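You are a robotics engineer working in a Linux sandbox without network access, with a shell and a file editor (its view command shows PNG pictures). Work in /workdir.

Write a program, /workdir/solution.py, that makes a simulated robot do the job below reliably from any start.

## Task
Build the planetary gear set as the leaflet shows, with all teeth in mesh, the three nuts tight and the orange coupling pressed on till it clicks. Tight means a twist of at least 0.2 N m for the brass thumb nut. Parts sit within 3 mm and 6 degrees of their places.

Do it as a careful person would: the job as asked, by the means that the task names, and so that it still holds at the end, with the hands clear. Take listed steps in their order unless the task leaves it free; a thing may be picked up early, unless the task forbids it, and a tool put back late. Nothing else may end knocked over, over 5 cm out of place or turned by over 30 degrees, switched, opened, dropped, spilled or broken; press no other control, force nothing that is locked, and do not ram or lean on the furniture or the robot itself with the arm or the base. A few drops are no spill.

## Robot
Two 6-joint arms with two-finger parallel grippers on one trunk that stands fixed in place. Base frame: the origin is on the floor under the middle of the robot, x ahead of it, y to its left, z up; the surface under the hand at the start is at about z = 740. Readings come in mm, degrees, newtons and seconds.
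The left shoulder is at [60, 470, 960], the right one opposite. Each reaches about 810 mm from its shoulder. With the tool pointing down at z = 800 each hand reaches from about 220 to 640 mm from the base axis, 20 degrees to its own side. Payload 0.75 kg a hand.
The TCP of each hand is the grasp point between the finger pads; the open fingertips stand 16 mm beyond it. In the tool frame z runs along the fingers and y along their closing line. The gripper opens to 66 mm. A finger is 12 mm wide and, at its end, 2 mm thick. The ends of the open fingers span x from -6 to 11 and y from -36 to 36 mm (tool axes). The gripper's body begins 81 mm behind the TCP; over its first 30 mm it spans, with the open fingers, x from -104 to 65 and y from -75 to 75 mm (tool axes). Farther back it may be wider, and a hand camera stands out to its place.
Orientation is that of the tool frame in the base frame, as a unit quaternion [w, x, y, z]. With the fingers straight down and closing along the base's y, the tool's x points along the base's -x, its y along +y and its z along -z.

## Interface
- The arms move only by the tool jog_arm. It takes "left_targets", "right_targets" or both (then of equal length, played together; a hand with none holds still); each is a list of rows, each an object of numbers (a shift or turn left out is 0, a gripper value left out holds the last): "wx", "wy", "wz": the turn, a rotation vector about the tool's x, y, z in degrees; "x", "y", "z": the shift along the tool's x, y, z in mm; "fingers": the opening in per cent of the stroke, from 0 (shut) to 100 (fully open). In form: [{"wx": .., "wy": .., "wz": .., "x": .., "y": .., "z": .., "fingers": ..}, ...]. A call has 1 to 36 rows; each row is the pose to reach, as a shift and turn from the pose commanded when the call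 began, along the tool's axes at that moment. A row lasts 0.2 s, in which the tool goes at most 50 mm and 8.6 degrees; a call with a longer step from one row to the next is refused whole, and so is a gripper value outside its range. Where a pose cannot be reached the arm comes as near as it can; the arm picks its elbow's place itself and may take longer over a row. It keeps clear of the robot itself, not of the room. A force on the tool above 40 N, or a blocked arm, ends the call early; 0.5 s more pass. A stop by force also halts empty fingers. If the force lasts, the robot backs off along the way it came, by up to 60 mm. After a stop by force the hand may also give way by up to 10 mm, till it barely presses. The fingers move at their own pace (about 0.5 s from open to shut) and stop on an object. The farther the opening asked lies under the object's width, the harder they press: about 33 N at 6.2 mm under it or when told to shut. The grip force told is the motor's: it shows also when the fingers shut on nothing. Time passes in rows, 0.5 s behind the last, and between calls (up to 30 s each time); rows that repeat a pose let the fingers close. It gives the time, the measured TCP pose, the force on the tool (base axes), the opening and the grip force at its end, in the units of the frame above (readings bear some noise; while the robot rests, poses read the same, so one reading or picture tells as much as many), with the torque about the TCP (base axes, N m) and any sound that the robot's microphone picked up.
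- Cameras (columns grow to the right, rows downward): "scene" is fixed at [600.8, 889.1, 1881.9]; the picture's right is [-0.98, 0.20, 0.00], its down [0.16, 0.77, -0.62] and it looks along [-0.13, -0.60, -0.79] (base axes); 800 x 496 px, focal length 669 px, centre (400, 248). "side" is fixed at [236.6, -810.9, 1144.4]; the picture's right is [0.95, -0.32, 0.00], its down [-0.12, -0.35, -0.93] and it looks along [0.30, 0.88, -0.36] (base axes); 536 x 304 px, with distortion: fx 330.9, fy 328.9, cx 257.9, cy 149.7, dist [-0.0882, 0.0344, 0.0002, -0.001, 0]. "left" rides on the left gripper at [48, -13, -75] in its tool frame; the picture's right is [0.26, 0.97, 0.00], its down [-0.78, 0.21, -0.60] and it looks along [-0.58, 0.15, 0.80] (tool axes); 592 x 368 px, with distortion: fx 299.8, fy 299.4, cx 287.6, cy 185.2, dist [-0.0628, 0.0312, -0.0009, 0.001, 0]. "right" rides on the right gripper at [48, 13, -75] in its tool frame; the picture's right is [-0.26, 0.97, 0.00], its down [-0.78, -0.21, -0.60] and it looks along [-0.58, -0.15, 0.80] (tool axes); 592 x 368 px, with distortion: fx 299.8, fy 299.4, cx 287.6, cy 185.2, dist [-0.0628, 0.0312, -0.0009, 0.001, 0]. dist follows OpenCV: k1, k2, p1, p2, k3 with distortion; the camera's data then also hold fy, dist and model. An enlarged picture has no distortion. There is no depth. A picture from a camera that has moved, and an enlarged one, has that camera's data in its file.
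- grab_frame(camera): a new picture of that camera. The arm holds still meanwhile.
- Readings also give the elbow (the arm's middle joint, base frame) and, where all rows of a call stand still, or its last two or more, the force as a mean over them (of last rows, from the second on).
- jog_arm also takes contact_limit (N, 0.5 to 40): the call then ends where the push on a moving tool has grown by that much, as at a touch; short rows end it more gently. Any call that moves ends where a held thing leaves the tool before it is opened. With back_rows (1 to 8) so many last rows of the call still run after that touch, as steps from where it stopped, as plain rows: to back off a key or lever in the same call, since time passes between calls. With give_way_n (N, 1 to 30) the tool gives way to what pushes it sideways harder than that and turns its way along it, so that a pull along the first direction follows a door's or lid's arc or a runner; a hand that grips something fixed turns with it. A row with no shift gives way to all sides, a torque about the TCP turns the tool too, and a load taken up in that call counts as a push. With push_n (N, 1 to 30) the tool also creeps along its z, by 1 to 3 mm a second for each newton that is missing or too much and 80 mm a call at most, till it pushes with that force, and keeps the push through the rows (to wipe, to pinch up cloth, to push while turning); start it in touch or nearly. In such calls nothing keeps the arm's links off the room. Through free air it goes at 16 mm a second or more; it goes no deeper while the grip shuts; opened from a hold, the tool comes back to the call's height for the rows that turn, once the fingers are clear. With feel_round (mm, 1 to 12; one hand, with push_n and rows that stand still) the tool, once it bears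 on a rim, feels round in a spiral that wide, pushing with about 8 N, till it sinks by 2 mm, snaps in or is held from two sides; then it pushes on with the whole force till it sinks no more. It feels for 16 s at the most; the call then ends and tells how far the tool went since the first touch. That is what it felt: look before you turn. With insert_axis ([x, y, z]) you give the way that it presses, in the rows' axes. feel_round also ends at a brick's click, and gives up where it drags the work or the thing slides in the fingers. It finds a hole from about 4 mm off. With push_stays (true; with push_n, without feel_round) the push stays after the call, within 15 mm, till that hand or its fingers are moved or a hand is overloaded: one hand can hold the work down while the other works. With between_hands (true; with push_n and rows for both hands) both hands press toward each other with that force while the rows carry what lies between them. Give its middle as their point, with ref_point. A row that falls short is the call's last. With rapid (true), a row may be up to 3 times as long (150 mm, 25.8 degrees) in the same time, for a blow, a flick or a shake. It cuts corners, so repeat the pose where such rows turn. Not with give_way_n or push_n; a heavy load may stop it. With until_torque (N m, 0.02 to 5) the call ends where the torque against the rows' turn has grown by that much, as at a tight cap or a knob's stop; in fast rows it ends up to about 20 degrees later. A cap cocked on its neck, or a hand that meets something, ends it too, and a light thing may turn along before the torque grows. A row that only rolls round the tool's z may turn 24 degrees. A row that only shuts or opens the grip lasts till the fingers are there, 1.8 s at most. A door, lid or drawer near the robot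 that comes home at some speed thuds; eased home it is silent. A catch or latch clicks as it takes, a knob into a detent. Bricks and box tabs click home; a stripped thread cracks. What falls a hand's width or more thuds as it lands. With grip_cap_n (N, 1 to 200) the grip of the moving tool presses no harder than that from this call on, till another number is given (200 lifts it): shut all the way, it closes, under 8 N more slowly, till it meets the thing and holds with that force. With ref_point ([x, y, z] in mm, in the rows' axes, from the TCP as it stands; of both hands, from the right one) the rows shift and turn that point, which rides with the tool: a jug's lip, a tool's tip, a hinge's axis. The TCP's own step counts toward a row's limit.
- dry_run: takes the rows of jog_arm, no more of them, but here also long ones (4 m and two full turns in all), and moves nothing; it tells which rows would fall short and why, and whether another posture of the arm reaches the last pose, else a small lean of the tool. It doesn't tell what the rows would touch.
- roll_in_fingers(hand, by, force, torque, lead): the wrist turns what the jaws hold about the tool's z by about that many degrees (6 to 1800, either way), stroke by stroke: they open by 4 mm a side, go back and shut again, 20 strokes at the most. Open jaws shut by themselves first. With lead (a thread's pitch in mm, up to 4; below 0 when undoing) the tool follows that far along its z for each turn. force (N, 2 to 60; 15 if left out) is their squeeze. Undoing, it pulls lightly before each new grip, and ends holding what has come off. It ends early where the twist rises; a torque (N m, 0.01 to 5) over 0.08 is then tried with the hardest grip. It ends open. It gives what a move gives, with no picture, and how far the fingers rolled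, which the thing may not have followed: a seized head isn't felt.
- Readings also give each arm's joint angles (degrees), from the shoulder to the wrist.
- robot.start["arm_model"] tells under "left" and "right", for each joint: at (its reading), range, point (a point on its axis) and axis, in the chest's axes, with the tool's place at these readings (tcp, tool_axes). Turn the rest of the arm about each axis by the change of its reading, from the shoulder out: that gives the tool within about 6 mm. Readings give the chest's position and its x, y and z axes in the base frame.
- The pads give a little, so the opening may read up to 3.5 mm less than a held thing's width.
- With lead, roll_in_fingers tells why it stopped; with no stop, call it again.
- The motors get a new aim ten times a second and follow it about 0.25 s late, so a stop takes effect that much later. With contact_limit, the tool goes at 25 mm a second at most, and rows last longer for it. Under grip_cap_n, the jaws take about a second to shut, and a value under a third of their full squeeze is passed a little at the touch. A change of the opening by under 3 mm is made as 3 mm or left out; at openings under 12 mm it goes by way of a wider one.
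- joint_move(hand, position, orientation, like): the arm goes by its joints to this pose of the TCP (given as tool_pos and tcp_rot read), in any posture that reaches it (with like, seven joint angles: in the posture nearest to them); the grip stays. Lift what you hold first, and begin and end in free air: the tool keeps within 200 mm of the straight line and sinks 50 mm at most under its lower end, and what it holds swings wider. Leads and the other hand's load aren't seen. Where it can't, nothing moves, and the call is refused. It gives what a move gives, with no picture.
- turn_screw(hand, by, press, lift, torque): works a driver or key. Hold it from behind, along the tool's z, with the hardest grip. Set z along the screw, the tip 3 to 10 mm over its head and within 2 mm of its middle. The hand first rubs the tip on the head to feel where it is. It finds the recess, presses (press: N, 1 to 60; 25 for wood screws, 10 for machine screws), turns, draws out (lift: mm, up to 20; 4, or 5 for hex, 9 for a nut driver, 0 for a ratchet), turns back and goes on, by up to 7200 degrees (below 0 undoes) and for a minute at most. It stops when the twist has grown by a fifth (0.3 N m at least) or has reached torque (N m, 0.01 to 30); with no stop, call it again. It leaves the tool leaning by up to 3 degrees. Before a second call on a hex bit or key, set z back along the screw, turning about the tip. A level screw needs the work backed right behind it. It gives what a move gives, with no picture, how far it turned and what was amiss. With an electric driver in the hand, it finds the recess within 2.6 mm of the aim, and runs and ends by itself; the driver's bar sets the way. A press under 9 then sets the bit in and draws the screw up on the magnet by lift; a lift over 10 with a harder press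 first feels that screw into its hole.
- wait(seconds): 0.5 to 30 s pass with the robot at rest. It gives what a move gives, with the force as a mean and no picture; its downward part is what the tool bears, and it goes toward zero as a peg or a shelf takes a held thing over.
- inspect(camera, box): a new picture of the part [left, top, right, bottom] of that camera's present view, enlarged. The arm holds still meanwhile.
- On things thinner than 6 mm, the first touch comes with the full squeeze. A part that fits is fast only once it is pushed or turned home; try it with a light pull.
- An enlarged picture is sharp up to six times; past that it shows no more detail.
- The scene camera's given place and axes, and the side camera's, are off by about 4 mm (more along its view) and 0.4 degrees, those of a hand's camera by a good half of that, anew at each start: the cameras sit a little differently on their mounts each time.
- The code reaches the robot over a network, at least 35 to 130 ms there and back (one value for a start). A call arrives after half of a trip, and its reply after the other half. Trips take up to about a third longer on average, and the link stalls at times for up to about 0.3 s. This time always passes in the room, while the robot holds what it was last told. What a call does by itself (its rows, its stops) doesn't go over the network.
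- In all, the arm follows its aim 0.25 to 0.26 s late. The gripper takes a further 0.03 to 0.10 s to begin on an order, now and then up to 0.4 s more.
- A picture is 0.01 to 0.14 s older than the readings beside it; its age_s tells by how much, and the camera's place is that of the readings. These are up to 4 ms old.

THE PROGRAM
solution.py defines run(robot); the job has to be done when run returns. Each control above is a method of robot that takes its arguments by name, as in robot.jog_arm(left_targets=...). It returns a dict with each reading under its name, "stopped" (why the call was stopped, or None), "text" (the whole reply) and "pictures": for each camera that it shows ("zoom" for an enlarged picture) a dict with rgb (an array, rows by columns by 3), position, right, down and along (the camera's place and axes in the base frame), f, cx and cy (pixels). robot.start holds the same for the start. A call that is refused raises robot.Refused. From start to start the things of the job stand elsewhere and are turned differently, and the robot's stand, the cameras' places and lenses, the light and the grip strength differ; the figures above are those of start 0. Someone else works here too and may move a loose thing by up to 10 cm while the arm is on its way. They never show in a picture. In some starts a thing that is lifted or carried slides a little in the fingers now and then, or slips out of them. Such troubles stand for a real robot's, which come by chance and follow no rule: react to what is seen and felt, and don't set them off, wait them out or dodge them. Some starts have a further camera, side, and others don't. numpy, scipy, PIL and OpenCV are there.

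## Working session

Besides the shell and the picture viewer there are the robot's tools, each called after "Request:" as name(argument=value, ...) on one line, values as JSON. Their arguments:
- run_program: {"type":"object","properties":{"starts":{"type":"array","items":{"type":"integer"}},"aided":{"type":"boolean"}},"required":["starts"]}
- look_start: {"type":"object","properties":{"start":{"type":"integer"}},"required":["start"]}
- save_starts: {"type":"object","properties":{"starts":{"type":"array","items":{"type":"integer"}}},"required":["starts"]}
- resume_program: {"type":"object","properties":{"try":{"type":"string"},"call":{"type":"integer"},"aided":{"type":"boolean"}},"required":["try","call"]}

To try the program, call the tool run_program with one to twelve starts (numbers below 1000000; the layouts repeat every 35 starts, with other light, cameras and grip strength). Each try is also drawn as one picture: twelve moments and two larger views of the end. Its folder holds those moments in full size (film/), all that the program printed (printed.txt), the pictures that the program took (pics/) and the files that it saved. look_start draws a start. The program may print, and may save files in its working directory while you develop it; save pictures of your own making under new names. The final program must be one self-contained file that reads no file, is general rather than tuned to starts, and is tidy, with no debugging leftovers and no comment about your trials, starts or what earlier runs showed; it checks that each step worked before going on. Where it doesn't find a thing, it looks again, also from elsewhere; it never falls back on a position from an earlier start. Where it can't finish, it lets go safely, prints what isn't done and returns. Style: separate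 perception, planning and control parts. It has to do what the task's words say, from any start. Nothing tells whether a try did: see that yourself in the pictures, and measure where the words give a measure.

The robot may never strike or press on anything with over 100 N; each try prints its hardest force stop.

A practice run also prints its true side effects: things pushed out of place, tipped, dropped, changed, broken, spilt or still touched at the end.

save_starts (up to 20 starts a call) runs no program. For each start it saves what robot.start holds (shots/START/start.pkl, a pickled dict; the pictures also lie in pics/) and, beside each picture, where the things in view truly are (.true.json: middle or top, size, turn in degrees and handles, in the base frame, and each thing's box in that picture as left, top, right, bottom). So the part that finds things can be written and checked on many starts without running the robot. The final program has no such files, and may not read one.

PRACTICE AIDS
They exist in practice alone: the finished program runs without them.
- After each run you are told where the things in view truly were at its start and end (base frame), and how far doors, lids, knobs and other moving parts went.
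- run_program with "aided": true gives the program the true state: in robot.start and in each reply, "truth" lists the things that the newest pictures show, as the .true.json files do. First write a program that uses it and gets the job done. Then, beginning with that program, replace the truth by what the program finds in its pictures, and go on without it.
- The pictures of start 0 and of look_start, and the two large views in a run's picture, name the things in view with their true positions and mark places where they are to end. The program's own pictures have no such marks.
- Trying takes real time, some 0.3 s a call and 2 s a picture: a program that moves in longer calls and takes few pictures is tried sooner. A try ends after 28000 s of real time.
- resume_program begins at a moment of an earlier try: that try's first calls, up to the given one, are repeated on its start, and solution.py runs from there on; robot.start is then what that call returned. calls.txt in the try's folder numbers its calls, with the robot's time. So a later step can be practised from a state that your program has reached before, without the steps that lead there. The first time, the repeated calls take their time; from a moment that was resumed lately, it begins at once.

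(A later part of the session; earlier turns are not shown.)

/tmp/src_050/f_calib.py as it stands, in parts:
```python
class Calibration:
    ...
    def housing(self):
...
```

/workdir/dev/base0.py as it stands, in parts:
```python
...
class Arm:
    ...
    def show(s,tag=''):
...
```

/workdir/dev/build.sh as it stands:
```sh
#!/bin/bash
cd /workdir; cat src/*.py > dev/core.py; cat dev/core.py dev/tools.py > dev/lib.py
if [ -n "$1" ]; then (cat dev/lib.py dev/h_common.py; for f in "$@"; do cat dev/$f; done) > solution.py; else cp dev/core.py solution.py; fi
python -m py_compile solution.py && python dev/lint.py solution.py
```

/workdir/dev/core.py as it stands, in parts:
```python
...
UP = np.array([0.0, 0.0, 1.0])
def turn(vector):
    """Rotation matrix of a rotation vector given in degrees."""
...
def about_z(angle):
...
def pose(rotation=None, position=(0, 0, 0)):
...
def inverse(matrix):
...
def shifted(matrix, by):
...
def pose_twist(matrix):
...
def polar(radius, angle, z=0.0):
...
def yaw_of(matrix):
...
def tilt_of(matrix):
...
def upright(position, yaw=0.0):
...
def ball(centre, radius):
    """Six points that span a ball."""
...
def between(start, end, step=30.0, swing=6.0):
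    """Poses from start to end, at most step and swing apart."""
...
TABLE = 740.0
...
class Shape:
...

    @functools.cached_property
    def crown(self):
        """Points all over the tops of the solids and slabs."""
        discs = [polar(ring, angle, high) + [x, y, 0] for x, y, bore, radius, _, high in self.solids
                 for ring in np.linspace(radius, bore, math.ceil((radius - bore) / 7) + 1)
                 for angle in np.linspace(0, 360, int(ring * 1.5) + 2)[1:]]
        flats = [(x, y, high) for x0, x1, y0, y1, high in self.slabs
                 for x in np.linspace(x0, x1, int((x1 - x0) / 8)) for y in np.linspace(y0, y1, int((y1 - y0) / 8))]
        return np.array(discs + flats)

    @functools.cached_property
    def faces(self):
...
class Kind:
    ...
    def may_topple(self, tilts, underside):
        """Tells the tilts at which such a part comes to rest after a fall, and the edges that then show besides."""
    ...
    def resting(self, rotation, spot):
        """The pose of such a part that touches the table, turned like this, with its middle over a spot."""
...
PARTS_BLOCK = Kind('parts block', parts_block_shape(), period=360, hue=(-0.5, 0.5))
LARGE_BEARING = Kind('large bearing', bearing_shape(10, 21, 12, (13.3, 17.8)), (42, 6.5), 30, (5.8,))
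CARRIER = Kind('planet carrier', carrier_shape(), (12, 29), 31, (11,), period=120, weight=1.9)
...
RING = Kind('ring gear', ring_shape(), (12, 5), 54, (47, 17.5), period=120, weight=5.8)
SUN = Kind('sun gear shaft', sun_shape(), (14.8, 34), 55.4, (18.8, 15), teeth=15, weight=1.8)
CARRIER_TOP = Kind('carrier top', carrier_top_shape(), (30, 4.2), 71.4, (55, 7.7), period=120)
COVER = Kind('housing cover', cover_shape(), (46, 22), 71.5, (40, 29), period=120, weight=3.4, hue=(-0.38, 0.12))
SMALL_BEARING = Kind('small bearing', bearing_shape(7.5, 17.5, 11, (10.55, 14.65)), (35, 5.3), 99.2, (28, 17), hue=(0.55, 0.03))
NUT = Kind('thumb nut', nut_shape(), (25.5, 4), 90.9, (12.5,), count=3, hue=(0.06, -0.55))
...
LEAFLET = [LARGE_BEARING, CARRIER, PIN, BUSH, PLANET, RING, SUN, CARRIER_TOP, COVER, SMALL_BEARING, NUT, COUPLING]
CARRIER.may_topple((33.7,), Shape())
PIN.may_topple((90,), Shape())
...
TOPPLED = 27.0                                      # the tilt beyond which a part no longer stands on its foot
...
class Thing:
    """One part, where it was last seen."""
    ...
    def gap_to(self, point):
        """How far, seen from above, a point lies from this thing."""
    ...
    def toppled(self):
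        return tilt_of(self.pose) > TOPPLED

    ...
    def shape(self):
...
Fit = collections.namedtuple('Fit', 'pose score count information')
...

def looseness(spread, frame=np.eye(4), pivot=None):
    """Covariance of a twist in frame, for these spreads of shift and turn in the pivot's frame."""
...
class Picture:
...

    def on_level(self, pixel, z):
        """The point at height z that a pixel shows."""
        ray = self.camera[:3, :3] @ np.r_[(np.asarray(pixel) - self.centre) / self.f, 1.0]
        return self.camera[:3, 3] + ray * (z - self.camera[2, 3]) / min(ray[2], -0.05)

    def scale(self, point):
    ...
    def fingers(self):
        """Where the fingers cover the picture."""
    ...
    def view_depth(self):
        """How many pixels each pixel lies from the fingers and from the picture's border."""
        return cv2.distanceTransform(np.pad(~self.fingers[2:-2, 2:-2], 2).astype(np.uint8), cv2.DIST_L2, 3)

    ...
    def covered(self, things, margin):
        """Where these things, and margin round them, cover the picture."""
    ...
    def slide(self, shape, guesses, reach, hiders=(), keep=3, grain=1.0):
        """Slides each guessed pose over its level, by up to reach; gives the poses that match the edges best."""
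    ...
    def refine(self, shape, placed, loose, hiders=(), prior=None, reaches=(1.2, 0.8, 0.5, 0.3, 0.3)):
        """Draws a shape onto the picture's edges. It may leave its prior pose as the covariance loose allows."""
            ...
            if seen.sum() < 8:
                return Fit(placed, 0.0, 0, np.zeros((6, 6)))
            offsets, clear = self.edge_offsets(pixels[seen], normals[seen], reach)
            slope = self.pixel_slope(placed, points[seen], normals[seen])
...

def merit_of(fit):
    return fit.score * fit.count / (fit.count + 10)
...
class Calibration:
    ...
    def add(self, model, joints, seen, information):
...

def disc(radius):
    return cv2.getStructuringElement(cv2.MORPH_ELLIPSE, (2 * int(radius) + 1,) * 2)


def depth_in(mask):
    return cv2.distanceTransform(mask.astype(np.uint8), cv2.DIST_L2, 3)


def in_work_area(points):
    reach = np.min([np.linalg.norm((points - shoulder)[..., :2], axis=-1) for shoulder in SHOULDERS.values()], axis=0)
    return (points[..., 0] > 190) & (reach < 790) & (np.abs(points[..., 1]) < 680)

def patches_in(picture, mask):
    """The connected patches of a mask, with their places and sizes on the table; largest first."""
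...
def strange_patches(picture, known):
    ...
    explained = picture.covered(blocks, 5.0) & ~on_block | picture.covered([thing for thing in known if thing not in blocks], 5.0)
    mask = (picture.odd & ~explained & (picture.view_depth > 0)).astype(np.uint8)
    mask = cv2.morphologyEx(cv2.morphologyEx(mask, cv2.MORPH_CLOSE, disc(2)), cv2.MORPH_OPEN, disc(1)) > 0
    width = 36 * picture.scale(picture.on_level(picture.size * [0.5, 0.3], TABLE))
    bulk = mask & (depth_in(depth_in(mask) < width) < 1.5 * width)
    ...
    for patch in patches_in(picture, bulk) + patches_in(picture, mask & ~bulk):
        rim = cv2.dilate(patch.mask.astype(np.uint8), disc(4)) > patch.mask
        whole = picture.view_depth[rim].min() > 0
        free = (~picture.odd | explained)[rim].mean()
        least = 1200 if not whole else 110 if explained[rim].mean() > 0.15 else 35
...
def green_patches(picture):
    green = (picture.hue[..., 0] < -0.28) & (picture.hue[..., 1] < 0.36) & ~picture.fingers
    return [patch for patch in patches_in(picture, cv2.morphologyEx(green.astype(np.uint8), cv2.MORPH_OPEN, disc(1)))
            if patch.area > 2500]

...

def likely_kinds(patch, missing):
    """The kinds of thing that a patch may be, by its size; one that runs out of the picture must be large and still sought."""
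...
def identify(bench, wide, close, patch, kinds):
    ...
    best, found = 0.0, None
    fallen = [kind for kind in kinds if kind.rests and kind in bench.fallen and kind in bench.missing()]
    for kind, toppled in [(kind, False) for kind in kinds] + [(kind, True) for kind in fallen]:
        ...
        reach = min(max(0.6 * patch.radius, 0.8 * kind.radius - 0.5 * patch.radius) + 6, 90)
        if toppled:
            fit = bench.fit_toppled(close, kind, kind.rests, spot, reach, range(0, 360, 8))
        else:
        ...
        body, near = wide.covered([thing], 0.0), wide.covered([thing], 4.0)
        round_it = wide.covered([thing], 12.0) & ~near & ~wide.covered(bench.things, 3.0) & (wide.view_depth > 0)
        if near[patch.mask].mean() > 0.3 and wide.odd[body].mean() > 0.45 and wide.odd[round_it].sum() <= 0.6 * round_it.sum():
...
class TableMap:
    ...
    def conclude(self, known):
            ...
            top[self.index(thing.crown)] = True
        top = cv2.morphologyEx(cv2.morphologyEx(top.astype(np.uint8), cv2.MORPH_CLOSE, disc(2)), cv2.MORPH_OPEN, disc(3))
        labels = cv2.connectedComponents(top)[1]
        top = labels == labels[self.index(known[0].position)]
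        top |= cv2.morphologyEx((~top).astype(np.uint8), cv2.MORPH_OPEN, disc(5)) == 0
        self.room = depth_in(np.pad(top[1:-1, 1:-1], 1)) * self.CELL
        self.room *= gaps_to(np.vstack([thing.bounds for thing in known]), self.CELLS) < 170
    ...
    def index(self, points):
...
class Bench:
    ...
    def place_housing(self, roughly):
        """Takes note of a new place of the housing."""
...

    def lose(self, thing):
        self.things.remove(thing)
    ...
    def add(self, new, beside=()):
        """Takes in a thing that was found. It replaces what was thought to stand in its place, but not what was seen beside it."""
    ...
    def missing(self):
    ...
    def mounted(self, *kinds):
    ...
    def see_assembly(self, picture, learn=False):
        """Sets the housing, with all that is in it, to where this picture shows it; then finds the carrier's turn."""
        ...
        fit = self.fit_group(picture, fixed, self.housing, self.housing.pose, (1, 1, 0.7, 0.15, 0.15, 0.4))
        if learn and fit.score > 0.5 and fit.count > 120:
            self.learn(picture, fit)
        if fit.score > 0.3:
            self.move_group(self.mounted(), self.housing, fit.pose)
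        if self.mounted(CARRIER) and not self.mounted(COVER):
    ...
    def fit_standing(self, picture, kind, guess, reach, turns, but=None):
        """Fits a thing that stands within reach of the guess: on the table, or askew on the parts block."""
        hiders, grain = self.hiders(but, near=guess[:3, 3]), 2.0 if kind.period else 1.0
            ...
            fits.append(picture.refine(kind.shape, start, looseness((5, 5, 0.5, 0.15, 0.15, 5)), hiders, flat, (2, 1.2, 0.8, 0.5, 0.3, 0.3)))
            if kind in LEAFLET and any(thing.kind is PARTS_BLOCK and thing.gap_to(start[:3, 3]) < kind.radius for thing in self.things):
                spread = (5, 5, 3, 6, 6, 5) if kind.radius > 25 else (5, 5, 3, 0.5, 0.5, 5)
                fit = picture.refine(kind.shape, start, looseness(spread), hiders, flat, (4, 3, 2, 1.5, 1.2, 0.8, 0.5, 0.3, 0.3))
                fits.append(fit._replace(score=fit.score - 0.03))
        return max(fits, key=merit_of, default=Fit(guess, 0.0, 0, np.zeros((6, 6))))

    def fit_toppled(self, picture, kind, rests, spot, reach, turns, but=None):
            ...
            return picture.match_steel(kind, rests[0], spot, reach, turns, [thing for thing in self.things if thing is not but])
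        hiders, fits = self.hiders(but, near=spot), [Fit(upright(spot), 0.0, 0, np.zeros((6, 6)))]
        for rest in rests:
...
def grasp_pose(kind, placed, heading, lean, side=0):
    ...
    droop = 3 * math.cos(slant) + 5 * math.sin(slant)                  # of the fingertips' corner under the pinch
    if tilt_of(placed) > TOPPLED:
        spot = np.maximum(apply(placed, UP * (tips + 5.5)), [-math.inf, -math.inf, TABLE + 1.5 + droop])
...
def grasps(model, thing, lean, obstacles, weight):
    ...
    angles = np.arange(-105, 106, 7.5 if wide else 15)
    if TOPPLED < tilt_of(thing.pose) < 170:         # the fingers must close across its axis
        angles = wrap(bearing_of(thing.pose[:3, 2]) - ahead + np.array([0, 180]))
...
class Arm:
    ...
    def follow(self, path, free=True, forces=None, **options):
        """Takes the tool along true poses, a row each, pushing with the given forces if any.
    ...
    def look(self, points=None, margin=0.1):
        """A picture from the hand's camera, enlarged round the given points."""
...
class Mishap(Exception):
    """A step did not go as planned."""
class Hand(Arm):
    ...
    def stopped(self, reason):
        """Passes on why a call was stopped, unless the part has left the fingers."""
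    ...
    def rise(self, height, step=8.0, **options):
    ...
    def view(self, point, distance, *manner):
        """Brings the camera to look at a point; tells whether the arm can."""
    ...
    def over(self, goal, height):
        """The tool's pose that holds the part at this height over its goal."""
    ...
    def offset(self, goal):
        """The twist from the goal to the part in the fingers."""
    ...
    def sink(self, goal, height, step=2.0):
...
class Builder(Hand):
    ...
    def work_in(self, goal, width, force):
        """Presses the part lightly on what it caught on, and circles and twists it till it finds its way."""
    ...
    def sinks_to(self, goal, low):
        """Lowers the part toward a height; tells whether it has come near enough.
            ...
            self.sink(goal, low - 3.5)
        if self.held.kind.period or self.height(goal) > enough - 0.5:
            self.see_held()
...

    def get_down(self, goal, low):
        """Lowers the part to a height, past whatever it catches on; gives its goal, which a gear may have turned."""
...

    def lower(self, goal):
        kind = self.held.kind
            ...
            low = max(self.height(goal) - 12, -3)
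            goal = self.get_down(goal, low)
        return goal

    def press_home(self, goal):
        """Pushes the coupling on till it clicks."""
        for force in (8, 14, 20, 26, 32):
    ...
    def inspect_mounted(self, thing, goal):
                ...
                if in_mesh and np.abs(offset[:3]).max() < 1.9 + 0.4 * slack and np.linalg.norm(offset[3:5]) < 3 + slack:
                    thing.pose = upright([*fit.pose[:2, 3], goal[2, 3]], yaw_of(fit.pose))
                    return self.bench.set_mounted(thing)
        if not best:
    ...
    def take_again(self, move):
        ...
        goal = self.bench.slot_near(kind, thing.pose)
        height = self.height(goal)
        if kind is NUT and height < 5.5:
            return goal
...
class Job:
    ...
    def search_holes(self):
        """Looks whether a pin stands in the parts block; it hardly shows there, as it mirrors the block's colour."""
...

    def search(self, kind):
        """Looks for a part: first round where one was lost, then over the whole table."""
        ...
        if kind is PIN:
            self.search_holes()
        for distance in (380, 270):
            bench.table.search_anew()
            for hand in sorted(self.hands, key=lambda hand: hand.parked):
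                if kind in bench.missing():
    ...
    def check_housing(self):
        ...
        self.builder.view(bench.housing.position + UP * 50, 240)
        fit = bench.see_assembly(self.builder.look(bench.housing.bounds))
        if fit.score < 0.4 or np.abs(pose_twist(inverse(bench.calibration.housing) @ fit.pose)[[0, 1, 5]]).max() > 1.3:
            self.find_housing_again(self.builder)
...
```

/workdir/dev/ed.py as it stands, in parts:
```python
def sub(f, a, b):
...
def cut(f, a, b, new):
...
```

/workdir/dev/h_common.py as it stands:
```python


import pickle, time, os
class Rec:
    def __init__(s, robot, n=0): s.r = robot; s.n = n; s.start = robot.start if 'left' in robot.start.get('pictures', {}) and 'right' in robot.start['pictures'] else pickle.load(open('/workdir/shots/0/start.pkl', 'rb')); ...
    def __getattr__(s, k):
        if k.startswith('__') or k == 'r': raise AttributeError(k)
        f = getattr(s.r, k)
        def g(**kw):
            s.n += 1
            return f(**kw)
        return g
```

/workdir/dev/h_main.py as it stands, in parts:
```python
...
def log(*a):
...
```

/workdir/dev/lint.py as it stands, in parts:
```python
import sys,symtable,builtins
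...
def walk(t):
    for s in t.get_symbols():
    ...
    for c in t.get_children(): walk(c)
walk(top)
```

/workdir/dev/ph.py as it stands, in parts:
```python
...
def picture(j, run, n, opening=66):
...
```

View /workdir/v/t.png

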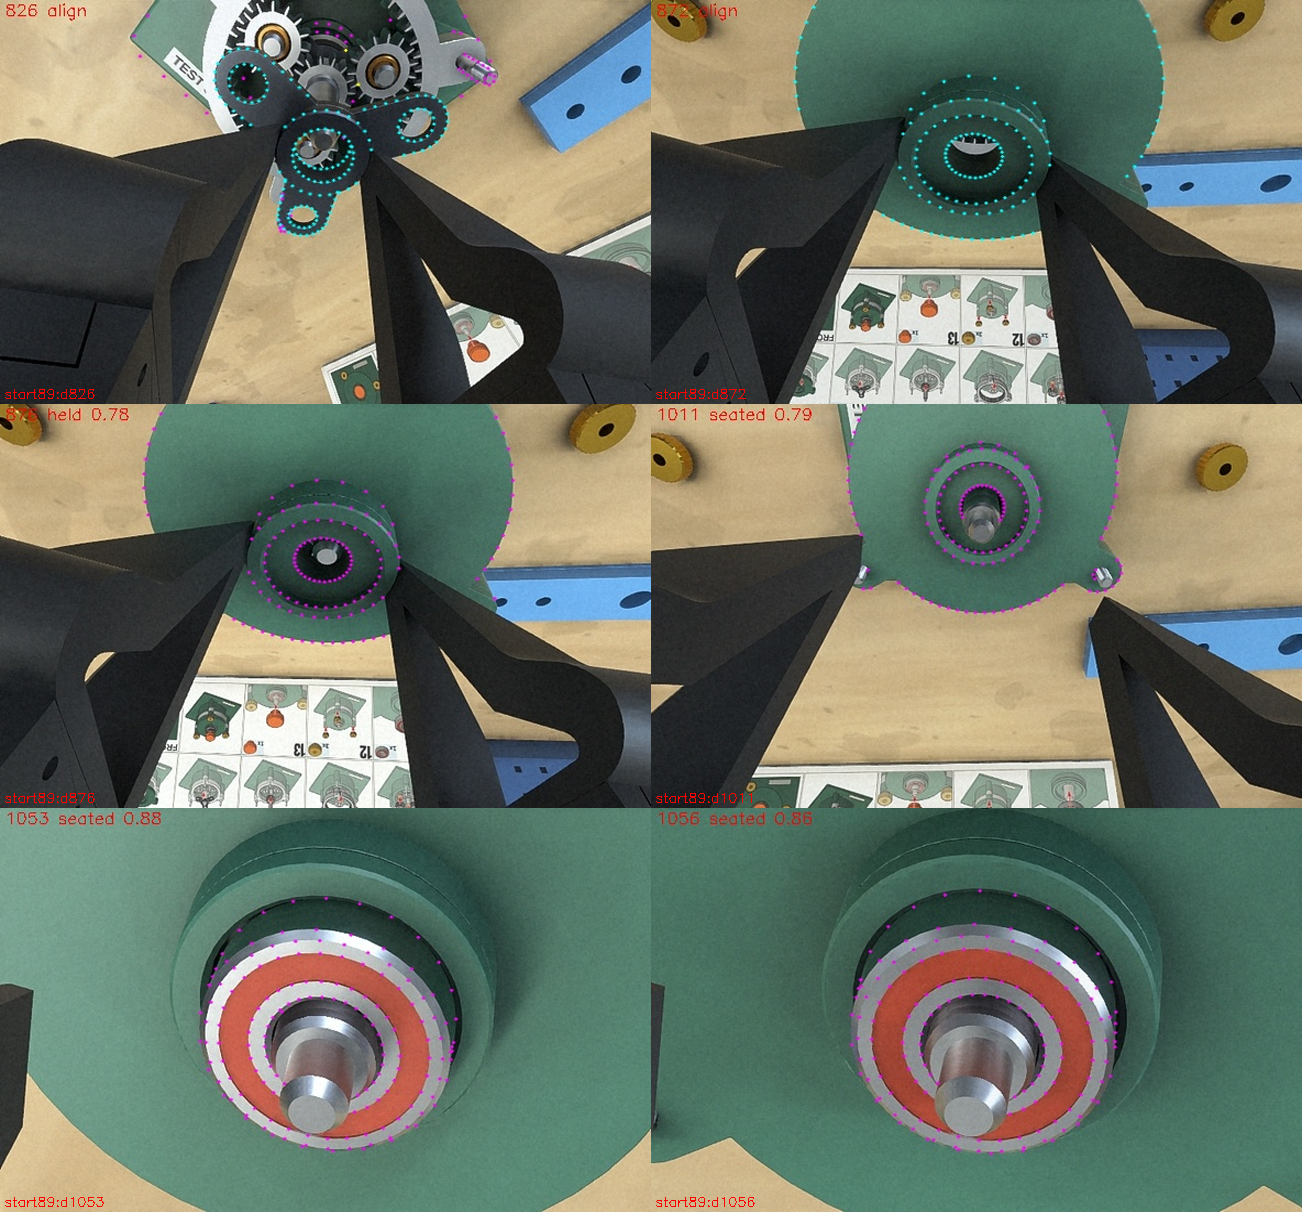

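```bash
cd /workdir/dev; cat > t_h.py <<'E'
from t_cp import *
import sys
run,side=sys.argv[1:3]
for n in map(int,sys.argv[3:]):
    j=st(run,n); b=j.bench; p=pic(j,run,n,side); o=[]
    for nominal in (0,1):
        if nominal:
            for r in b.mounted(RING,COVER): r.pose=b.housing.pose@upright([0,0,r.kind.seat],120*round(yaw_of(inverse(b.housing.pose)@r.pose)/120))
        f=b.see_assembly(p); o.append('%.2f n%d %s'%(f.score,f.count,pose_twist(inverse(b.calibration.housing)@f.pose).round(1)))
    print(n,*o)
E
OMP_NUM_THREADS=1 python t_h.py 050_start89 left 484 534 540 543 573 650 690 839 898 938 1010; cat ../src/f_calib.py; for r in 87 90; do W=80 ./seg 050_start$r 'small bearing' 'sink|work|seated|MISH' | tr '\n' ';'; echo; done
```

```text
484 0.73 n261 [-0.  0. -0. -0. -0.  0.] 0.72 n259 [-0.   0.  -0.1 -0.  -0.   0. ]
534 0.38 n226 [ 0.1  0.4 -0.4 -0.   0.   0.1] 0.38 n226 [ 0.3  0.3 -0.2  0.   0.  -0.1]
540 0.43 n239 [ 0.2  0.6 -1.1 -0.   0.  -0.5] 0.42 n238 [ 0.1  0.5 -0.9 -0.   0.  -0.5]
543 0.65 n157 [-1.1  0.6 -0.2 -0.1 -0.  -0.7] 0.64 n156 [-1.1  0.6 -0.2 -0.1 -0.  -0.7]
573 0.62 n59 [-0.8  0.8 -0.5  0.1 -0.  -0.6] 0.59 n59 [-0.8  0.1 -0.7  0.  -0.  -0.1]
650 0.62 n280 [-0.4 -0.6  0.3  0.   0.  -0.1] 0.74 n301 [-1.1  0.4  0.3 -0.  -0.  -1.1]
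690 0.62 n282 [-0.4 -0.7  0.   0.   0.  -0.1] 0.76 n301 [-1.1  0.3  0.  -0.  -0.  -1.1]
839 0.62 n331 [-0.4 -0.5  0.1  0.1  0.   0.1] 0.62 n333 [-1.3  0.7  0.3  0.5  0.3 -0.7]
898 0.64 n352 [-0.3 -0.3  0.3  0.1  0.1 -0.1] 0.65 n375 [-1.   0.7  0.1  0.  -0.  -1. ]
938 0.66 n350 [-0.4 -0.4  0.2  0.1  0.1 -0.1] 0.65 n373 [-1.   0.6  0.1  0.  -0.  -1. ]
1010 0.34 n301 [-0.2 -0.3 -0.1  0.1 -0.   0. ] 0.33 n305 [-0.2 -0.3 -0.2  0.1 -0.   0.1]


class Calibration:
    """Works out both arms' errors and the housing's places from the pictures in which the housing was measured."""

    READING_NOISE = np.diag(np.square([0.25, 0.25, 0.25, 0.05, 0.05, 0.05]))

    def __init__(self, models):
        self.models, self.places, self.sightings = models, [], []

    @property
    def housing(self):
        return self.places[-1]

    def housing_moved(self, roughly):
        self.places.append(upright([roughly[0, 3], roughly[1, 3], TABLE], yaw_of(roughly)))

    def add(self, model, joints, seen, information):
        noise = 4 * np.linalg.inv(information + 1e-4 * np.eye(6)) + self.READING_NOISE
        self.sightings.append((self.models.index(model), len(self.places) - 1, joints, seen, np.linalg.inv(noise)))
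        self.solve()

    def solve(self):
        size = 36 + 3 * len(self.places)
        stiffness = np.r_[np.tile(ArmModel.SPREAD, 2), np.full(size - 36, 100.0)] ** -2
        for trust in (1e6, 100.0, 25.0, 25.0):
            errors = np.concatenate([model.errors for model in self.models] + [np.zeros(size - 36)])
            normal, pull = np.diag(stiffness), -stiffness * errors
            for arm, place, joints, seen, weight in self.sightings:
                model, housing = self.models[arm], self.places[place]
                misfit = pose_twist(inverse(housing) @ model.tool(joints) @ model.mount @ seen)
                slope = np.zeros((6, size))
                slope[:, 18 * arm:18 * arm + 18] = model.sensitivity(joints, housing)
                slope[:, 36 + 3 * place:39 + 3 * place] = -np.eye(6)[:, [0, 1, 5]]
                weighted = slope.T @ weight / (1 + misfit @ weight @ misfit / trust)
                normal += weighted @ slope
                pull -= weighted @ misfit
            self.covariance = np.linalg.inv(normal)
            step = self.covariance @ pull
            for arm, model in enumerate(self.models):
                model.adopt(model.errors + step[18 * arm:18 * arm + 18])
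            self.places = [place @ upright([x, y, 0], yaw) for place, (x, y, yaw) in zip(self.places, step[36:].reshape(-1, 3))]
645 sink 21.0 [0.1 -0.2 19.8 0. 0. -0.1] F [1.2 0.5 3.9];646 sink 10.0 [0.4 -0.1 9.7 0.1 -0. -0.] F [0.9 -0.1 3.2];647 sink -2.3 [-0.1 -0.3 2.6 0. -0.1 -0.1] F [-1.3 -1.5 14.8];648 sink -3.0 [-0.1 -0.3 2.4 0.1 -0.3 0.] F [-2.2 -2.4 15.9];654 seated 0.91 n161 [-0.2 -0. 2.5 0.7 -3.5 -0.];657 seated 0.86 n156 [-0.4 0.3 2.4 0.6 -3.6 0.];660 seated 0.87 n155 [-0.3 -0.5 2.5 1.2 -3.5 0.];660 !! MISHAP the small bearing does not sit in its place;662 seated 0.90 n165 [-0.2 0.1 2.7 0.6 -3.4 0.];667 sink 21.0 [-0.2 0.1 20.3 -0.1 -0.1 -0.1] F [-9.9 -8.7 -0.6];670 sink 10.0 [-0.3 -0.4 9.5 -0.1 0.1 -0.1] F [1.5 1.5 2.7];671 sink -2.5 [-0.1 -0.3 2.3 -0.1 0.1 -0.3] F [0.6 1.1 13.8];672 sink -3.0 [-0.3 -0.4 2. -0.1 0.1 -0.3] F [0.1 -1.3 12.1];678 seated 0.87 n163 [-0.6 -0.1 0.1 -0.3 -0.3 -0.3];
595 sink 21.0 [-0.5 -0.4 20.6 -0.1 -0. -0.] F [1.5 -1.8 2.2];596 sink 10.0 [-0.9 -0.4 9.9 -0. 0.1 -0.] F [-0.4 -0.5 4.1];597 sink -2.1 [-1. -0.5 2.7 0. 0. -0.1] F [-1.8 1. 12.6];598 sink -3.0 [-0.8 -0.4 2.4 0.1 -0.1 -0.1] F [-0.8 0. 12.7];604 seated 0.90 n165 [-0.1 0.1 2.7 -3.5 -0.2 -0.];607 seated 0.87 n150 [0.5 0.5 2.6 -4. 0.2 -0.];610 seated 0.85 n154 [-0.5 0.5 2.6 -3.9 -0.1 -0.];610 !! MISHAP the small bearing does not sit in its place;612 seated 0.85 n160 [-0.1 0.2 2.5 -3.7 -0.1 -0.];617 sink 21.0 [-0.4 1.1 19.3 0.1 0.2 -0.1] F [-9.7 6.2 -0.6];620 sink 10.0 [-0.6 0.2 9.7 -0. -0.1 -0.1] F [1.3 0. 3.4];621 sink -2.3 [-0.7 0.5 0.6 -0. -0.1 -0.2] F [-1. 0.2 9.6];627 seated 0.90 n161 [-0.2 0.4 0.5 -0.2 0.1 -0.];
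```

```bash
cd /workdir; for r in runs/049_* runs/047_*; do r=${r#runs/}; for k in small large; do W=80 dev/seg $r "$k bearing" 'sink|work|seated|MISH' | python -c "
import sys,re
o=[]
for l in sys.stdin:
    w=l.replace('[',' ').replace(']',' ').split()
    if w[1]=='sink' and float(w[5])<5: o.append('s%s'%w[5])
    elif w[1]=='!': o.append('w%s>%s'%(w[3],w[7]))
    elif w[1]=='seated': o.append('=%s'%w[6])
    elif w[1]=='!!': o.append('MISHAP')
if any(x[0] in 'wM' for x in o): print('$r $k',*o)"; done; done; cat src/j_arm.py
```

```text
049_start108 small w1.5>5.3 s2.8 w1.5>2.3 s2.3 w3.0>2.3 s2.3 w1.5>2.4 s2.3 w3.0>2.5 s2.4 MISHAP s0.4 s1. =0.8
049_start108 large s2.6 w1.5>2.1 s2. s2.4 w1.5>2.4 s2.2 w3.0>2.4 s2.3 w1.5>2.3 s2.2 w3.0>2.3 s2.3 MISHAP s0.1 s2.3 w1.5>0.2 s0.2 =0.7
049_start129 small MISHAP MISHAP w1.5>5.4 s4. w1.5>0.9 s0.8 =-0.1
049_start137 small s2.9 w1.5>0.6 s0.5 =0.3
049_start137 large s3.5 w1.5>2.3 s2.3 s2. w1.5>2. s1.9 w3.0>2.4 s2.3 w1.5>2.3 s1.9 w3.0>1.9 s2. MISHAP s4.9 s0.7 s0.2 =0.8
049_start76 small s2.7 w1.5>0.9 s0.8 =1.1
049_start78 large s2.1 s2.2 w1.5>2. s2.1 w3.0>2.1 s2.1 w1.5>2.1 s2.1 w3.0>2.1 s2.1 MISHAP s0.7 s2.1 =0.6
049_start81 small s2.5 w1.5>1.1 s1. =0.2
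049_start82 small s2.2 w1.5>0.9 s1. =0.2
049_start82 large s3.4 w1.5>0.8 s0.7 =0.6
049_start83 small s2.2 w1.5>0.8 s0.8 =0.4
049_start83 large s3.1 w1.5>1.4 s1.2 =0.3
049_start84 small s2.2 w1.5>2.5 s2.5 w3.0>2.5 s2.5 w1.5>2.5 s2.3 w3.0>2.5 s2.3 MISHAP s0.4 s3.7 w1.5>1.8 s1.9 s1.8 =0.3
049_start85 small w1.5>8. s2.6 w1.5>2.4 s2.3 w3.0>1.9 s1.9 w1.5>1.9 s1.9 w3.0>1.9 s2. MISHAP s0.2 s3.3 w1.5>3. s2.8 w3.0>3. s3. w1.5>3. s2.9 w3.0>3. s3. MISHAP s0.4 s2.2 w1.5>2.3 s2. w3.0>2.2 s2. w1.5>2.1 s2.2 w3.0>2.2 s2.1 MISHAP s3.4 s0.1 s0.6 =0.
047_start102 large s3. w1.5>0.6 s0.4 =0.6
047_start104 small s2.4 w1.5>1.3 s1.2 =0.5
047_start70 small w1.5>8.1 s0.6 =0.9
047_start73 large s2.7 w1.5>0.5 s0.4 =0.5
047_start79 large s4.2 w1.5>1.6 s1.5 =0.5
047_start96 large s2.8 w1.5>0.2 s0.2 =0.6
047_start97 large s4.6 w1.5>1.9 s1.7 =0.5


# ======================================================================== control

class Arm:
    """One arm with its gripper and camera. It is told true poses, and makes up for the joints' sag and friction."""

    STIFFNESS = np.array([1.05, 4.0, 4.0, 1.0, 2.5, 0.5])        # of the joints, in N m a degree

    def __init__(self, robot, model):
        self.robot, self.model, self.side = robot, model, model.side
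        start = robot.start['pictures'][self.side]
        self.lens = float(start['f']), np.array([start['cx'], start['cy']]), np.array(start['rgb'].shape[1::-1])
        self.extra_sag, self.extra_friction, self.sounds = np.zeros(6), np.zeros(6), []
        self.note(robot.start)
        self.lose_track()

    def read_pose(self, reply):
        w, x, y, z = reply[self.side + '_tcp_rot']
        return pose(Rotation.from_quat([x, y, z, w]).as_matrix(), reply[self.side + '_tool_pos'])

    def note(self, reply):
        self.reply, self.joints = reply, solve_joints(self.side, self.read_pose(reply))
        self.width, self.force = reply[self.side + '_gripper_width'], np.array(reply[self.side + '_wrist_force'])
        self.sounds += re.findall(r'\w+', str(reply.get('heard', '')))

    @property
    def tool(self):
        return self.model.tool(self.joints)

    def droop(self, joints):
        """How far each joint sags from its command, and how far friction makes it trail."""
        load = shoulder_load(self.side, joints)
        sag = np.array([0, 0.139 * load + 0.06, 0.35, 0, 0, 0]) + self.extra_sag
        friction = np.array([0.12, 0.315 + 0.062 * abs(load), 0.3, 0.1, 0.25, 0.15]) + self.extra_friction
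        return sag, np.maximum(friction, 0.03)

    def lose_track(self, stopped=False):
        """Guesses the commanded pose after a call that changed it by itself."""
        sag = 0 if stopped else self.droop(self.joints)[0]
        self.command, self.tracked = chain(self.side, self.joints - sag)[0], False

    def anchor(self):
        """In free air: tells the commanded pose outright, so that it is known again."""
        if not self.tracked:
            x, y, z, w = Rotation.from_matrix(self.command[:3, :3]).as_quat()
            try:
                self.note(self.robot.joint_move(hand=self.side, position=self.command[:3, 3].tolist(),
                                                orientation=[float(w), float(x), float(y), float(z)]))
                self.tracked = True
            except self.robot.Refused:
                pass

    def send(self, commands, opening=None, **options):
        """Plays commanded poses as rows; gives the reason if the call was stopped."""
        steps = []
        for command in commands:
            steps += between(steps[-1] if steps else self.command, command, 48, 8.3)
        for first in range(0, len(steps), 36):
            rows = [dict(zip(('x', 'y', 'z', 'wx', 'wy', 'wz'), pose_twist(inverse(self.command) @ step).tolist()))
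                    for step in steps[first:first + 36]]
            if opening is not None:
                rows[0]['fingers'] = float(np.clip(100 * opening / STROKE, 0, 100))
            self.note(self.robot.jog_arm(**{self.side + '_targets': rows}, **options))
            self.command = steps[first:first + 36][-1]
            if self.reply['stopped']:
                self.lose_track(stopped=True)
                return self.reply['stopped']
            if 'out of reach' in self.reply['text']:
                self.lose_track()
                return 'out of reach'
        return None

    def lead_for(self, joints, force):
        """How far the joints' commands must lead for the fingertips to push with this force."""
        tool, points, axes = chain(self.side, joints)
        return np.cross(axes, apply(tool, Gripper.PINCH) - points) @ force / 1000 / self.STIFFNESS

    def follow(self, path, free=True, forces=None, **options):
        """Takes the tool along true poses, a row each, pushing with the given forces if any.

        Moves in free air teach the arm its sag and friction.
        """
        sag, friction = self.droop(self.joints)
        last = self.joints
        way = np.clip((solve_joints(self.side, self.command) + sag - last) / friction, -1, 1)
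        commands = []
        for tool, force in zip(path, itertools.repeat(np.zeros(3)) if forces is None else forces):
            goal = self.model.joints_for(self.model.bent(tool, 6))
            (sag, friction), lead = self.droop(goal), self.lead_for(goal, force)
            way, last = np.clip(way + (goal - last) / 0.04, -1, 1), goal
            commands.append(chain(self.side, goal - sag + lead + np.clip(way + lead / 0.07, -1, 1) * friction)[0])
        stopped = self.send(commands, **options)
        if free and forces is None and not stopped and np.abs(self.joints - last).max() < 5:
            miss = (self.joints - last) * (np.abs(way) > 0.99)
            scatter = np.clip(miss, -0.3, 0.3)
            self.extra_sag = np.clip(self.extra_sag + 0.3 * scatter + 0.8 * (miss - scatter), -4, 4)
            self.extra_friction = np.clip(self.extra_friction - 0.08 * scatter * way, -0.4, 0.5)
        return stopped

    def glide(self, goal, step=12.0, **options):
        """Moves straight to a pose, slowing down toward its end."""
        start = self.tool
        near = between(goal, start, min(step, 4.0), 1.5)[0]
        return self.follow(between(start, near, step) + between(near, goal, 2.0, 0.8), **options)

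    def grip(self, opening, **options):
        """Moves the fingers alone."""
        return self.send([self.command], opening, **options)

    def look(self, points=None, margin=0.1):
        """A picture from the hand's camera, enlarged round the given points."""
        focal, centre, size = self.lens
        low, high = np.zeros(2), size
        if points is not None:
            seen = apply(inverse(self.tool @ self.model.mount), points)
            pixels = np.clip(seen[:, :2] / np.maximum(seen[:, 2:], 1) * focal + centre, 0, size)
            low, high = pixels.min(0), pixels.max(0)
        box = size * np.clip(np.max((high - low) / size) * (1 + 2 * margin), 1 / 6, 1)
        corner = np.clip((low + high - box) / 2, 0, size - box)
        reply = self.robot.inspect(camera=self.side, box=[int(v) for v in np.r_[corner, corner + box]])
        picture = Picture(reply['pictures']['zoom'], self.model, self.width)
        self.joints = picture.joints
        return picture
```

```bash
cd /workdir; cat > dev/t_drop.py <<'E'
import glob,re,os,numpy as np
for run in sorted(glob.glob('/workdir/runs/04[3-9]_*')+glob.glob('/workdir/runs/05*')):
    if not os.path.exists(run+'/log.txt'): continue
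    L=open(run+'/log.txt').read().split('\n'); T={int(l.split()[0]):l for l in open(run+'/texts.txt')} if os.path.exists(run+'/texts.txt') else {}
    H=None; last=None
    for i,l in enumerate(L):
        m=re.search(r'(MOUNT|CARRY) (\w+) (.*) \((-?\d+) (-?\d+)\).*-> \((-?\d+) (-?\d+)\)',l)
        if m: last=m
        m=re.search(r'housing fit \S+ n\d+ \((-?\d+) (-?\d+)\)',l)
        if m: H=np.array([int(m[1]),int(m[2])])
        if 'slipped out' in l:
            n=int(l.split()[0]); p=re.search(last[2]+r'_tool_pos: \[(.*?)\]',T.get(n,''))
            p=np.array(eval(p[1])) if p else np.zeros(3)
            row=re.search(r'row (\d+)',T.get(n,''))
            nxt=[x for x in L[i+1:i+400] if re.search('MOUNT|CARRY|END',x)][:1]
            print(run[-11:].split('/')[-1].replace('start',''),n,last[1][0],last[3][:14],'dH%.0f z%.0f'%(np.linalg.norm(p[:2]-H),p[2]-740),'row',row and row[1],'prev',L[i-3].split()[2],'->',' '.join(nxt[0].split()[:7])[:48] if nxt else '-')
E
python dev/t_drop.py
```

```text
046_59 476 M ring gear dH71 z131 row 2 prev align -> 796 1127.9 END real 1728 cpu 137
046_61 763 M ring gear dH59 z144 row 4 prev !! -> 763 1189.2 MOUNT right ring gear (442
046_77 742 M thumb nut dH147 z54 row 6 prev loose -> 746 1189.4 MOUNT left thumb nut (398
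047_72 344 M planet gear dH341 z52 row 5 prev gripped -> 348 518.8 MOUNT left planet gear (283
047_73 747 C carrier top dH333 z125 row 3 prev held -> 1011 1733.3 END real 2378 cpu 133
047_74 382 M planet gear dH150 z56 row 6 prev loose -> 387 590.3 MOUNT left planet gear (337
047_94 767 M thumb nut dH138 z58 row 1 prev held -> 771 1164.5 MOUNT left thumb nut (364
048_18 510 C planet pin dH195 z81 row None prev scanned -> 529 917.0 CARRY left thumb nut (499
49_108 1041 C thumb nut dH256 z56 row 6 prev loose -> 1046 1610.0 CARRY left thumb nut (361
49_129 622 M small bearing dH234 z123 row 4 prev held -> 626 929.4 MOUNT left small bearing (290
49_129 633 M small bearing dH234 z52 row 5 prev loose -> 637 944.7 MOUNT left small bearing (290
049_80 186 M planet carrier dH432 z82 row 6 prev loose -> 193 309.9 MOUNT left planet carrier (719
049_81 707 M thumb nut dH141 z150 row 6 prev held -> 712 1083.3 MOUNT left thumb nut (339
049_84 135 M planet carrier dH442 z76 row 6 prev loose -> 144 216.2 MOUNT left planet carrier (586
049_84 413 C housing cover dH252 z66 row 6 prev loose -> 417 626.0 CARRY right housing cover (354
049_84 534 M carrier top dH195 z55 row 6 prev loose -> 540 825.4 MOUNT left carrier top (279
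050_88 151 C thumb nut dH165 z51 row 5 prev loose -> 155 245.2 CARRY left thumb nut (449
050_88 563 M ring gear dH87 z175 row 17 prev held -> 864 1252.5 END real 2081 cpu 154
050_89 569 M ring gear dH55 z93 row 3 prev held -> 574 886.5 MOUNT left sun gear shaft
050_93 529 C ring gear dH220 z95 row 15 prev held -> 540 831.3 MOUNT left ring gear (277
```

```bash
cd /workdir/dev; cat ed.py; cat > e.py <<'E'
from ed import *
# floor
sub('e_fit', '''        """The point at height z that a pixel shows."""
        ray = self.camera[:3, :3] @ np.r_[(np.asarray(pixel) - self.centre) / self.f, 1.0]
        return self.camera[:3, 3] + ray * (z - self.camera[2, 3]) / min(ray[2], -0.05)
''', '''        """The points at height z that pixels show."""
        rays = (np.asarray(pixels) - self.centre) / self.f @ self.camera[:3, :2].T + self.camera[:3, 2]
        return self.camera[:3, 3] + rays * (z - self.camera[2, 3]) / np.minimum(rays[..., 2:], -0.05)
''')
sub('e_fit', 'def on_level(self, pixel, z):', 'def on_level(self, pixels, z):')
sub('e_fit', '''    @functools.cached_property
    def view_depth(self):''', '''    @functools.cached_property
    def floor(self):
        """Where the picture looks past the table's front edge."""
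        bare = opened(~self.odd & ~self.fingers, 3)
        table = np.zeros(bare.shape, np.uint8)
        if bare.any():
            cv2.fillConvexPoly(table, cv2.convexHull(np.argwhere(bare)[:, ::-1].astype(np.int32)), 1)
        return (depth_in(table) < 2.5) & (self.on_level(np.indices(self.size).T, TABLE)[..., 0] < 290)

    @functools.cached_property
    def view_depth(self):''')
sub('e_fit', "return cv2.distanceTransform(np.pad(~self.fingers[2:-2, 2:-2], 2).astype(np.uint8), cv2.DIST_L2, 3)", "return depth_in(np.pad(~self.fingers[2:-2, 2:-2], 2))")
sub('g_find', '''def disc(radius):
    return cv2.getStructuringElement(cv2.MORPH_ELLIPSE, (2 * int(radius) + 1,) * 2)


def depth_in(mask):
    return cv2.distanceTransform(mask.astype(np.uint8), cv2.DIST_L2, 3)


''', '')
sub('e_fit', '''def looseness(''', '''def opened(mask, radius):
    """The mask without what is thinner than a disc."""
    disc = cv2.getStructuringElement(cv2.MORPH_ELLIPSE, (2 * radius + 1,) * 2)
    return cv2.morphologyEx(mask.astype(np.uint8), cv2.MORPH_OPEN, disc) > 0


def closed(mask, radius):
    return ~opened(~mask, radius)


def depth_in(mask):
    return cv2.distanceTransform(mask.astype(np.uint8), cv2.DIST_L2, 3)


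def looseness(''')
sub('g_find', '''    mask = (picture.odd & ~explained & (picture.view_depth > 0)).astype(np.uint8)
    mask = cv2.morphologyEx(cv2.morphologyEx(mask, cv2.MORPH_CLOSE, disc(2)), cv2.MORPH_OPEN, disc(1)) > 0
''', '''    mask = opened(closed(picture.odd & ~explained & ~picture.floor & (picture.view_depth > 0), 2), 1)
''')
sub('g_find', "rim = cv2.dilate(patch.mask.astype(np.uint8), disc(4)) > patch.mask", "rim = (depth_in(~patch.mask) < 4.3) & ~patch.mask")
sub('g_find', "free = (~picture.odd | explained)[rim].mean()", "free = (~picture.odd | explained | picture.floor)[rim].mean()")
sub('g_find', '''    return [patch for patch in patches_in(picture, cv2.morphologyEx(green.astype(np.uint8), cv2.MORPH_OPEN, disc(1)))
            if patch.area > 2500]''', '''    return [patch for patch in patches_in(picture, opened(green, 1)) if patch.area > 2500]''')
sub('g_find', '''        top = cv2.morphologyEx(cv2.morphologyEx(top.astype(np.uint8), cv2.MORPH_CLOSE, disc(2)), cv2.MORPH_OPEN, disc(3))
        labels = cv2.connectedComponents(top)[1]
        top = labels == labels[self.index(known[0].position)]
        top |= cv2.morphologyEx((~top).astype(np.uint8), cv2.MORPH_OPEN, disc(5)) == 0
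''', '''        labels = cv2.connectedComponents(opened(closed(top, 2), 3).astype(np.uint8))[1]
        top = closed(labels == labels[self.index(known[0].position)], 5)
''')
sub('g_find', "(points[..., 0] > 190)", "(points[..., 0] > 170)")
sub('g_find', "~wide.covered(bench.things, 3.0) & (wide.view_depth > 0)", "~wide.covered(bench.things, 3.0) & ~wide.floor & (wide.view_depth > 0)")
# leaning
sub('g_find', "fallen = [kind for kind in kinds if kind.rests and kind in bench.fallen and kind in bench.missing()]", "fallen = [kind for kind in kinds if (kind.rests or kind in FLAT) and kind in bench.fallen and kind in bench.missing()]")
sub('g_find', '''        if toppled:
            fit = bench.fit_toppled''', '''        if toppled and kind in FLAT:
            fit = fit_leaning(close, kind, spot, reach, (8,))
        elif toppled:
            fit = bench.fit_toppled''')
sub('g_find', '''def likely_kinds(''', '''def fit_leaning(picture, kind, spot, reach, levels):
    """A flat part that has fallen near a spot and lies on something else, with its lowest edge near one of the levels."""
    tilts = [np.eye(3)] + [turn(polar(tilt, angle)) for tilt in (16, 32) for angle in range(0, 360, 45)]
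    guesses = [shifted(kind.resting(tilt @ about_z(yaw), spot), UP * level)
               for level, tilt, yaw in itertools.product(levels, tilts, range(0, kind.period, 6))]
    fits = [picture.refine(kind.shape, start, looseness((10, 10, 20, 10, 10, 10)), reaches=(7, 5, 4, 3, 2, 1.5, 1, 0.5, 0.3))
            for start in picture.slide(kind.shape, guesses, reach, keep=12, grain=3)]
    return max(fits, key=merit_of, default=no_fit(guesses[0]))


def likely_kinds(''')
sub('e_fit', '''def merit_of(fit):''', '''def no_fit(placed):
    return Fit(placed, 0.0, 0, np.zeros((6, 6)))


def merit_of(fit):''')
sub('e_fit', "return Fit(placed, 0.0, 0, np.zeros((6, 6)))\n            offsets", "return no_fit(placed)\n            offsets")
sub('h_bench', "default=Fit(guess, 0.0, 0, np.zeros((6, 6))))", "default=no_fit(guess))")
sub('h_bench', "[Fit(upright(spot), 0.0, 0, np.zeros((6, 6)))]", "[no_fit(upright(spot))]")
sub('d_parts', "CARRIER.may_topple(", "FLAT = [RING, CARRIER_TOP, COVER]                   # after a fall they may lean on other things\nCARRIER.may_topple(")
sub('h_bench', "return tilt_of(self.pose) > TOPPLED", "return self.kind not in FLAT and tilt_of(self.pose) > TOPPLED")
sub('i_plan', "    if tilt_of(placed) > TOPPLED:", "    if Thing(kind, placed).toppled:")
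sub('i_plan', "    if TOPPLED < tilt_of(thing.pose) < 170:         #", "    if thing.toppled and tilt_of(thing.pose) < 170:  #")
sub('h_bench', '''            if kind in LEAFLET and any(thing.kind is PARTS_BLOCK and thing.gap_to(start[:3, 3]) < kind.radius for thing in self.things):
''', '''            on_block = any(thing.kind is PARTS_BLOCK and thing.gap_to(start[:3, 3]) < kind.radius for thing in self.things)
            if kind in LEAFLET and (on_block or kind in FLAT and guess[2, 3] > TABLE + 2):
''')
sub('h_bench', "on the table, or askew on the parts block.", "on the table, or askew on something else.")
sub('l_job', '''    def search(self, kind):''', '''    def search_housing(self, kind):
        """Looks whether a flat part lies on the housing or leans against it."""
        bench, middle = self.bench, self.bench.housing.position + UP * 50
        for swing in (0, 30):
            if kind in bench.missing() and self.builder.view(middle, 300, -6, swing):
                fit = fit_leaning(self.builder.look(ball(middle, 170), 0.0), kind, middle, 140, (8, 35, 60, 90))
                if fit.score > 0.6 and fit.count > 0.4 * len(kind.shape.points) and fit.pose[2, 3] > TABLE + 3:
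                    bench.add(Thing(kind, fit.pose))

    def search(self, kind):''')
sub('l_job', '''            self.search_holes()
''', '''            self.search_holes()
        if kind in FLAT and kind in bench.fallen and self.builder:
            self.search_housing(kind)
''')
sub('k_hand', '''        height = self.height(goal)
        if kind is NUT and height < 5.5:''', '''        if kind in FLAT and np.linalg.norm(self.offset(goal)[:2]) > 6:
            self.rise(max(10.0, kind.catches[0] + kind.sway - 2 * self.offset(goal)[2] + self.height(goal)), 4)
        height = self.height(goal)
        if kind is NUT and height < 5.5:''')
# housing drift
sub('h_bench', '''        if learn and fit.score > 0.5 and fit.count > 120:
''', '''        if learn and fit.score > 0.5 and fit.count > 120:
            if self.drift_of(fit) > 0.9:
                self.place_housing(fit.pose)
''')
sub('h_bench', '''    def lose(self, thing):''', '''    def drift_of(self, fit):
        """How far a fit of the housing puts its wall from where it was taken to be."""
        x, y, *_, yaw = pose_twist(inverse(self.calibration.housing) @ fit.pose)
        return math.hypot(x, y) + abs(yaw)

    def lose(self, thing):''')
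sub('l_job', '''        fit = bench.see_assembly(self.builder.look(bench.housing.bounds))
        if fit.score < 0.4 or np.abs(pose_twist(inverse(bench.calibration.housing) @ fit.pose)[[0, 1, 5]]).max() > 1.3:''', '''        fit = bench.see_assembly(self.builder.look(bench.housing.bounds))
        if fit.score < 0.45 or bench.drift_of(fit) > 1.2:''')
sub('k_hand', '''                    thing.pose = upright([*fit.pose[:2, 3], goal[2, 3]], yaw_of(fit.pose))
''', '''                    seen = goal if thing.kind in (LARGE_BEARING, RING, COVER) else fit.pose        # these have next to no play
                    thing.pose = upright([*seen[:2, 3], goal[2, 3]], yaw_of(seen))
''')
# seat and pecks
sub('k_hand', '''            goal = self.get_down(goal, low)
        return goal
''', '''            goal = self.get_down(goal, low)
        if kind in (LARGE_BEARING, SMALL_BEARING) and self.height(goal) > 1.8:
            self.work_in(goal, 1.5 + 0.5 * min(len(self.held.failures), 3), 4)
        return goal
''')
sub('k_hand', "if self.held.kind.period or self.height(goal) > enough - 0.5:", "if self.held.kind.period or self.height(goal) > enough - 0.5 or low > 0 and self.force[2] > 9:")
cut('k_hand', '    def get_down(self', '    def lower(self', '''    def aim_anew(self, goal, side, twist):
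        """Lifts the sun gear off the planets' teeth, and holds it a little aside and turned; gives that aim."""
        gap = yaw_of(self.bench.mounted(CARRIER)[0].pose) + 60 + 120 * side
        aim = shifted(goal @ pose(about_z(twist)), polar(1.0, gap))
        self.sink(goal, SUN.catches[-1] + 3.5)
        self.stopped(self.follow(between(self.tool, self.over(aim, SUN.catches[-1] + 2.5), 0.7, 2.0)))
        return aim

    def get_down(self, goal, low):
        """Lowers the part to a height, past whatever it catches on; gives its goal, which a gear may have turned."""
        hold, aim, workings = self.hold, goal, [(1.5, 4), (3.0, 6), (1.5, 9), (3.0, 9)]
        twists = [4, -4, 8, -8, 0] if self.held.kind is SUN else []
        while not self.sinks_to(aim, low):
            if not workings or np.linalg.norm(pose_twist(inverse(hold) @ self.hold)[3:]) > 20:
                raise Mishap(f'the {self.held.kind.name} caught on its way in')
            if twists and self.height(goal) < SUN.catches[-1] + 2:
                aim = self.aim_anew(goal, len(twists), twists.pop(0))
            else:
                self.work_in(aim, *workings.pop(0))
        return pose(aim[:3, :3], goal[:3, 3])

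''')
E
python e.py && grep -n "disc(" ../src/*.py tools.py h_*.py | head; ./build.sh
```

```text
def sub(f, a, b):
    f='/workdir/'+f; s=open(f).read(); assert s.count(a)==1, (f,s.count(a),a); open(f,'w').write(s.replace(a,b))
def cut(f, a, b, new):
    f='/workdir/'+f; s=open(f).read(); i=s.index(a); j=s.index(b,i+1) if b else len(s); open(f,'w').write(s[:i]+new+s[j:])Traceback (most recent call last):
  File "/workdir/dev/e.py", line 3, in <module>
    sub('e_fit', '''        """The point at height z that a pixel shows."""
    ~~~^^^^^^^^^^^^^^^^^^^^^^^^^^^^^^^^^^^^^^^^^^^^^^^^^^^^^^^^^^^^^^^^^^^^
            ray = self.camera[:3, :3] @ np.r_[(np.asarray(pixel) - self.centre) / self.f, 1.0]
            ^^^^^^^^^^^^^^^^^^^^^^^^^^^^^^^^^^^^^^^^^^^^^^^^^^^^^^^^^^^^^^^^^^^^^^^^^^^^^^^^^^
    ...<3 lines>...
            return self.camera[:3, 3] + rays * (z - self.camera[2, 3]) / np.minimum(rays[..., 2:], -0.05)
            ^^^^^^^^^^^^^^^^^^^^^^^^^^^^^^^^^^^^^^^^^^^^^^^^^^^^^^^^^^^^^^^^^^^^^^^^^^^^^^^^^^^^^^^^^^^^^
    ''')
    ^^^^
  File "/workdir/dev/ed.py", line 2, in sub
    f='/workdir/'+f; s=open(f).read(); assert s.count(a)==1, (f,s.count(a),a); open(f,'w').write(s.replace(a,b))
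                       ~~~~^^^
FileNotFoundError: [Errno 2] No such file or directory: '/workdir/e_fit'
```

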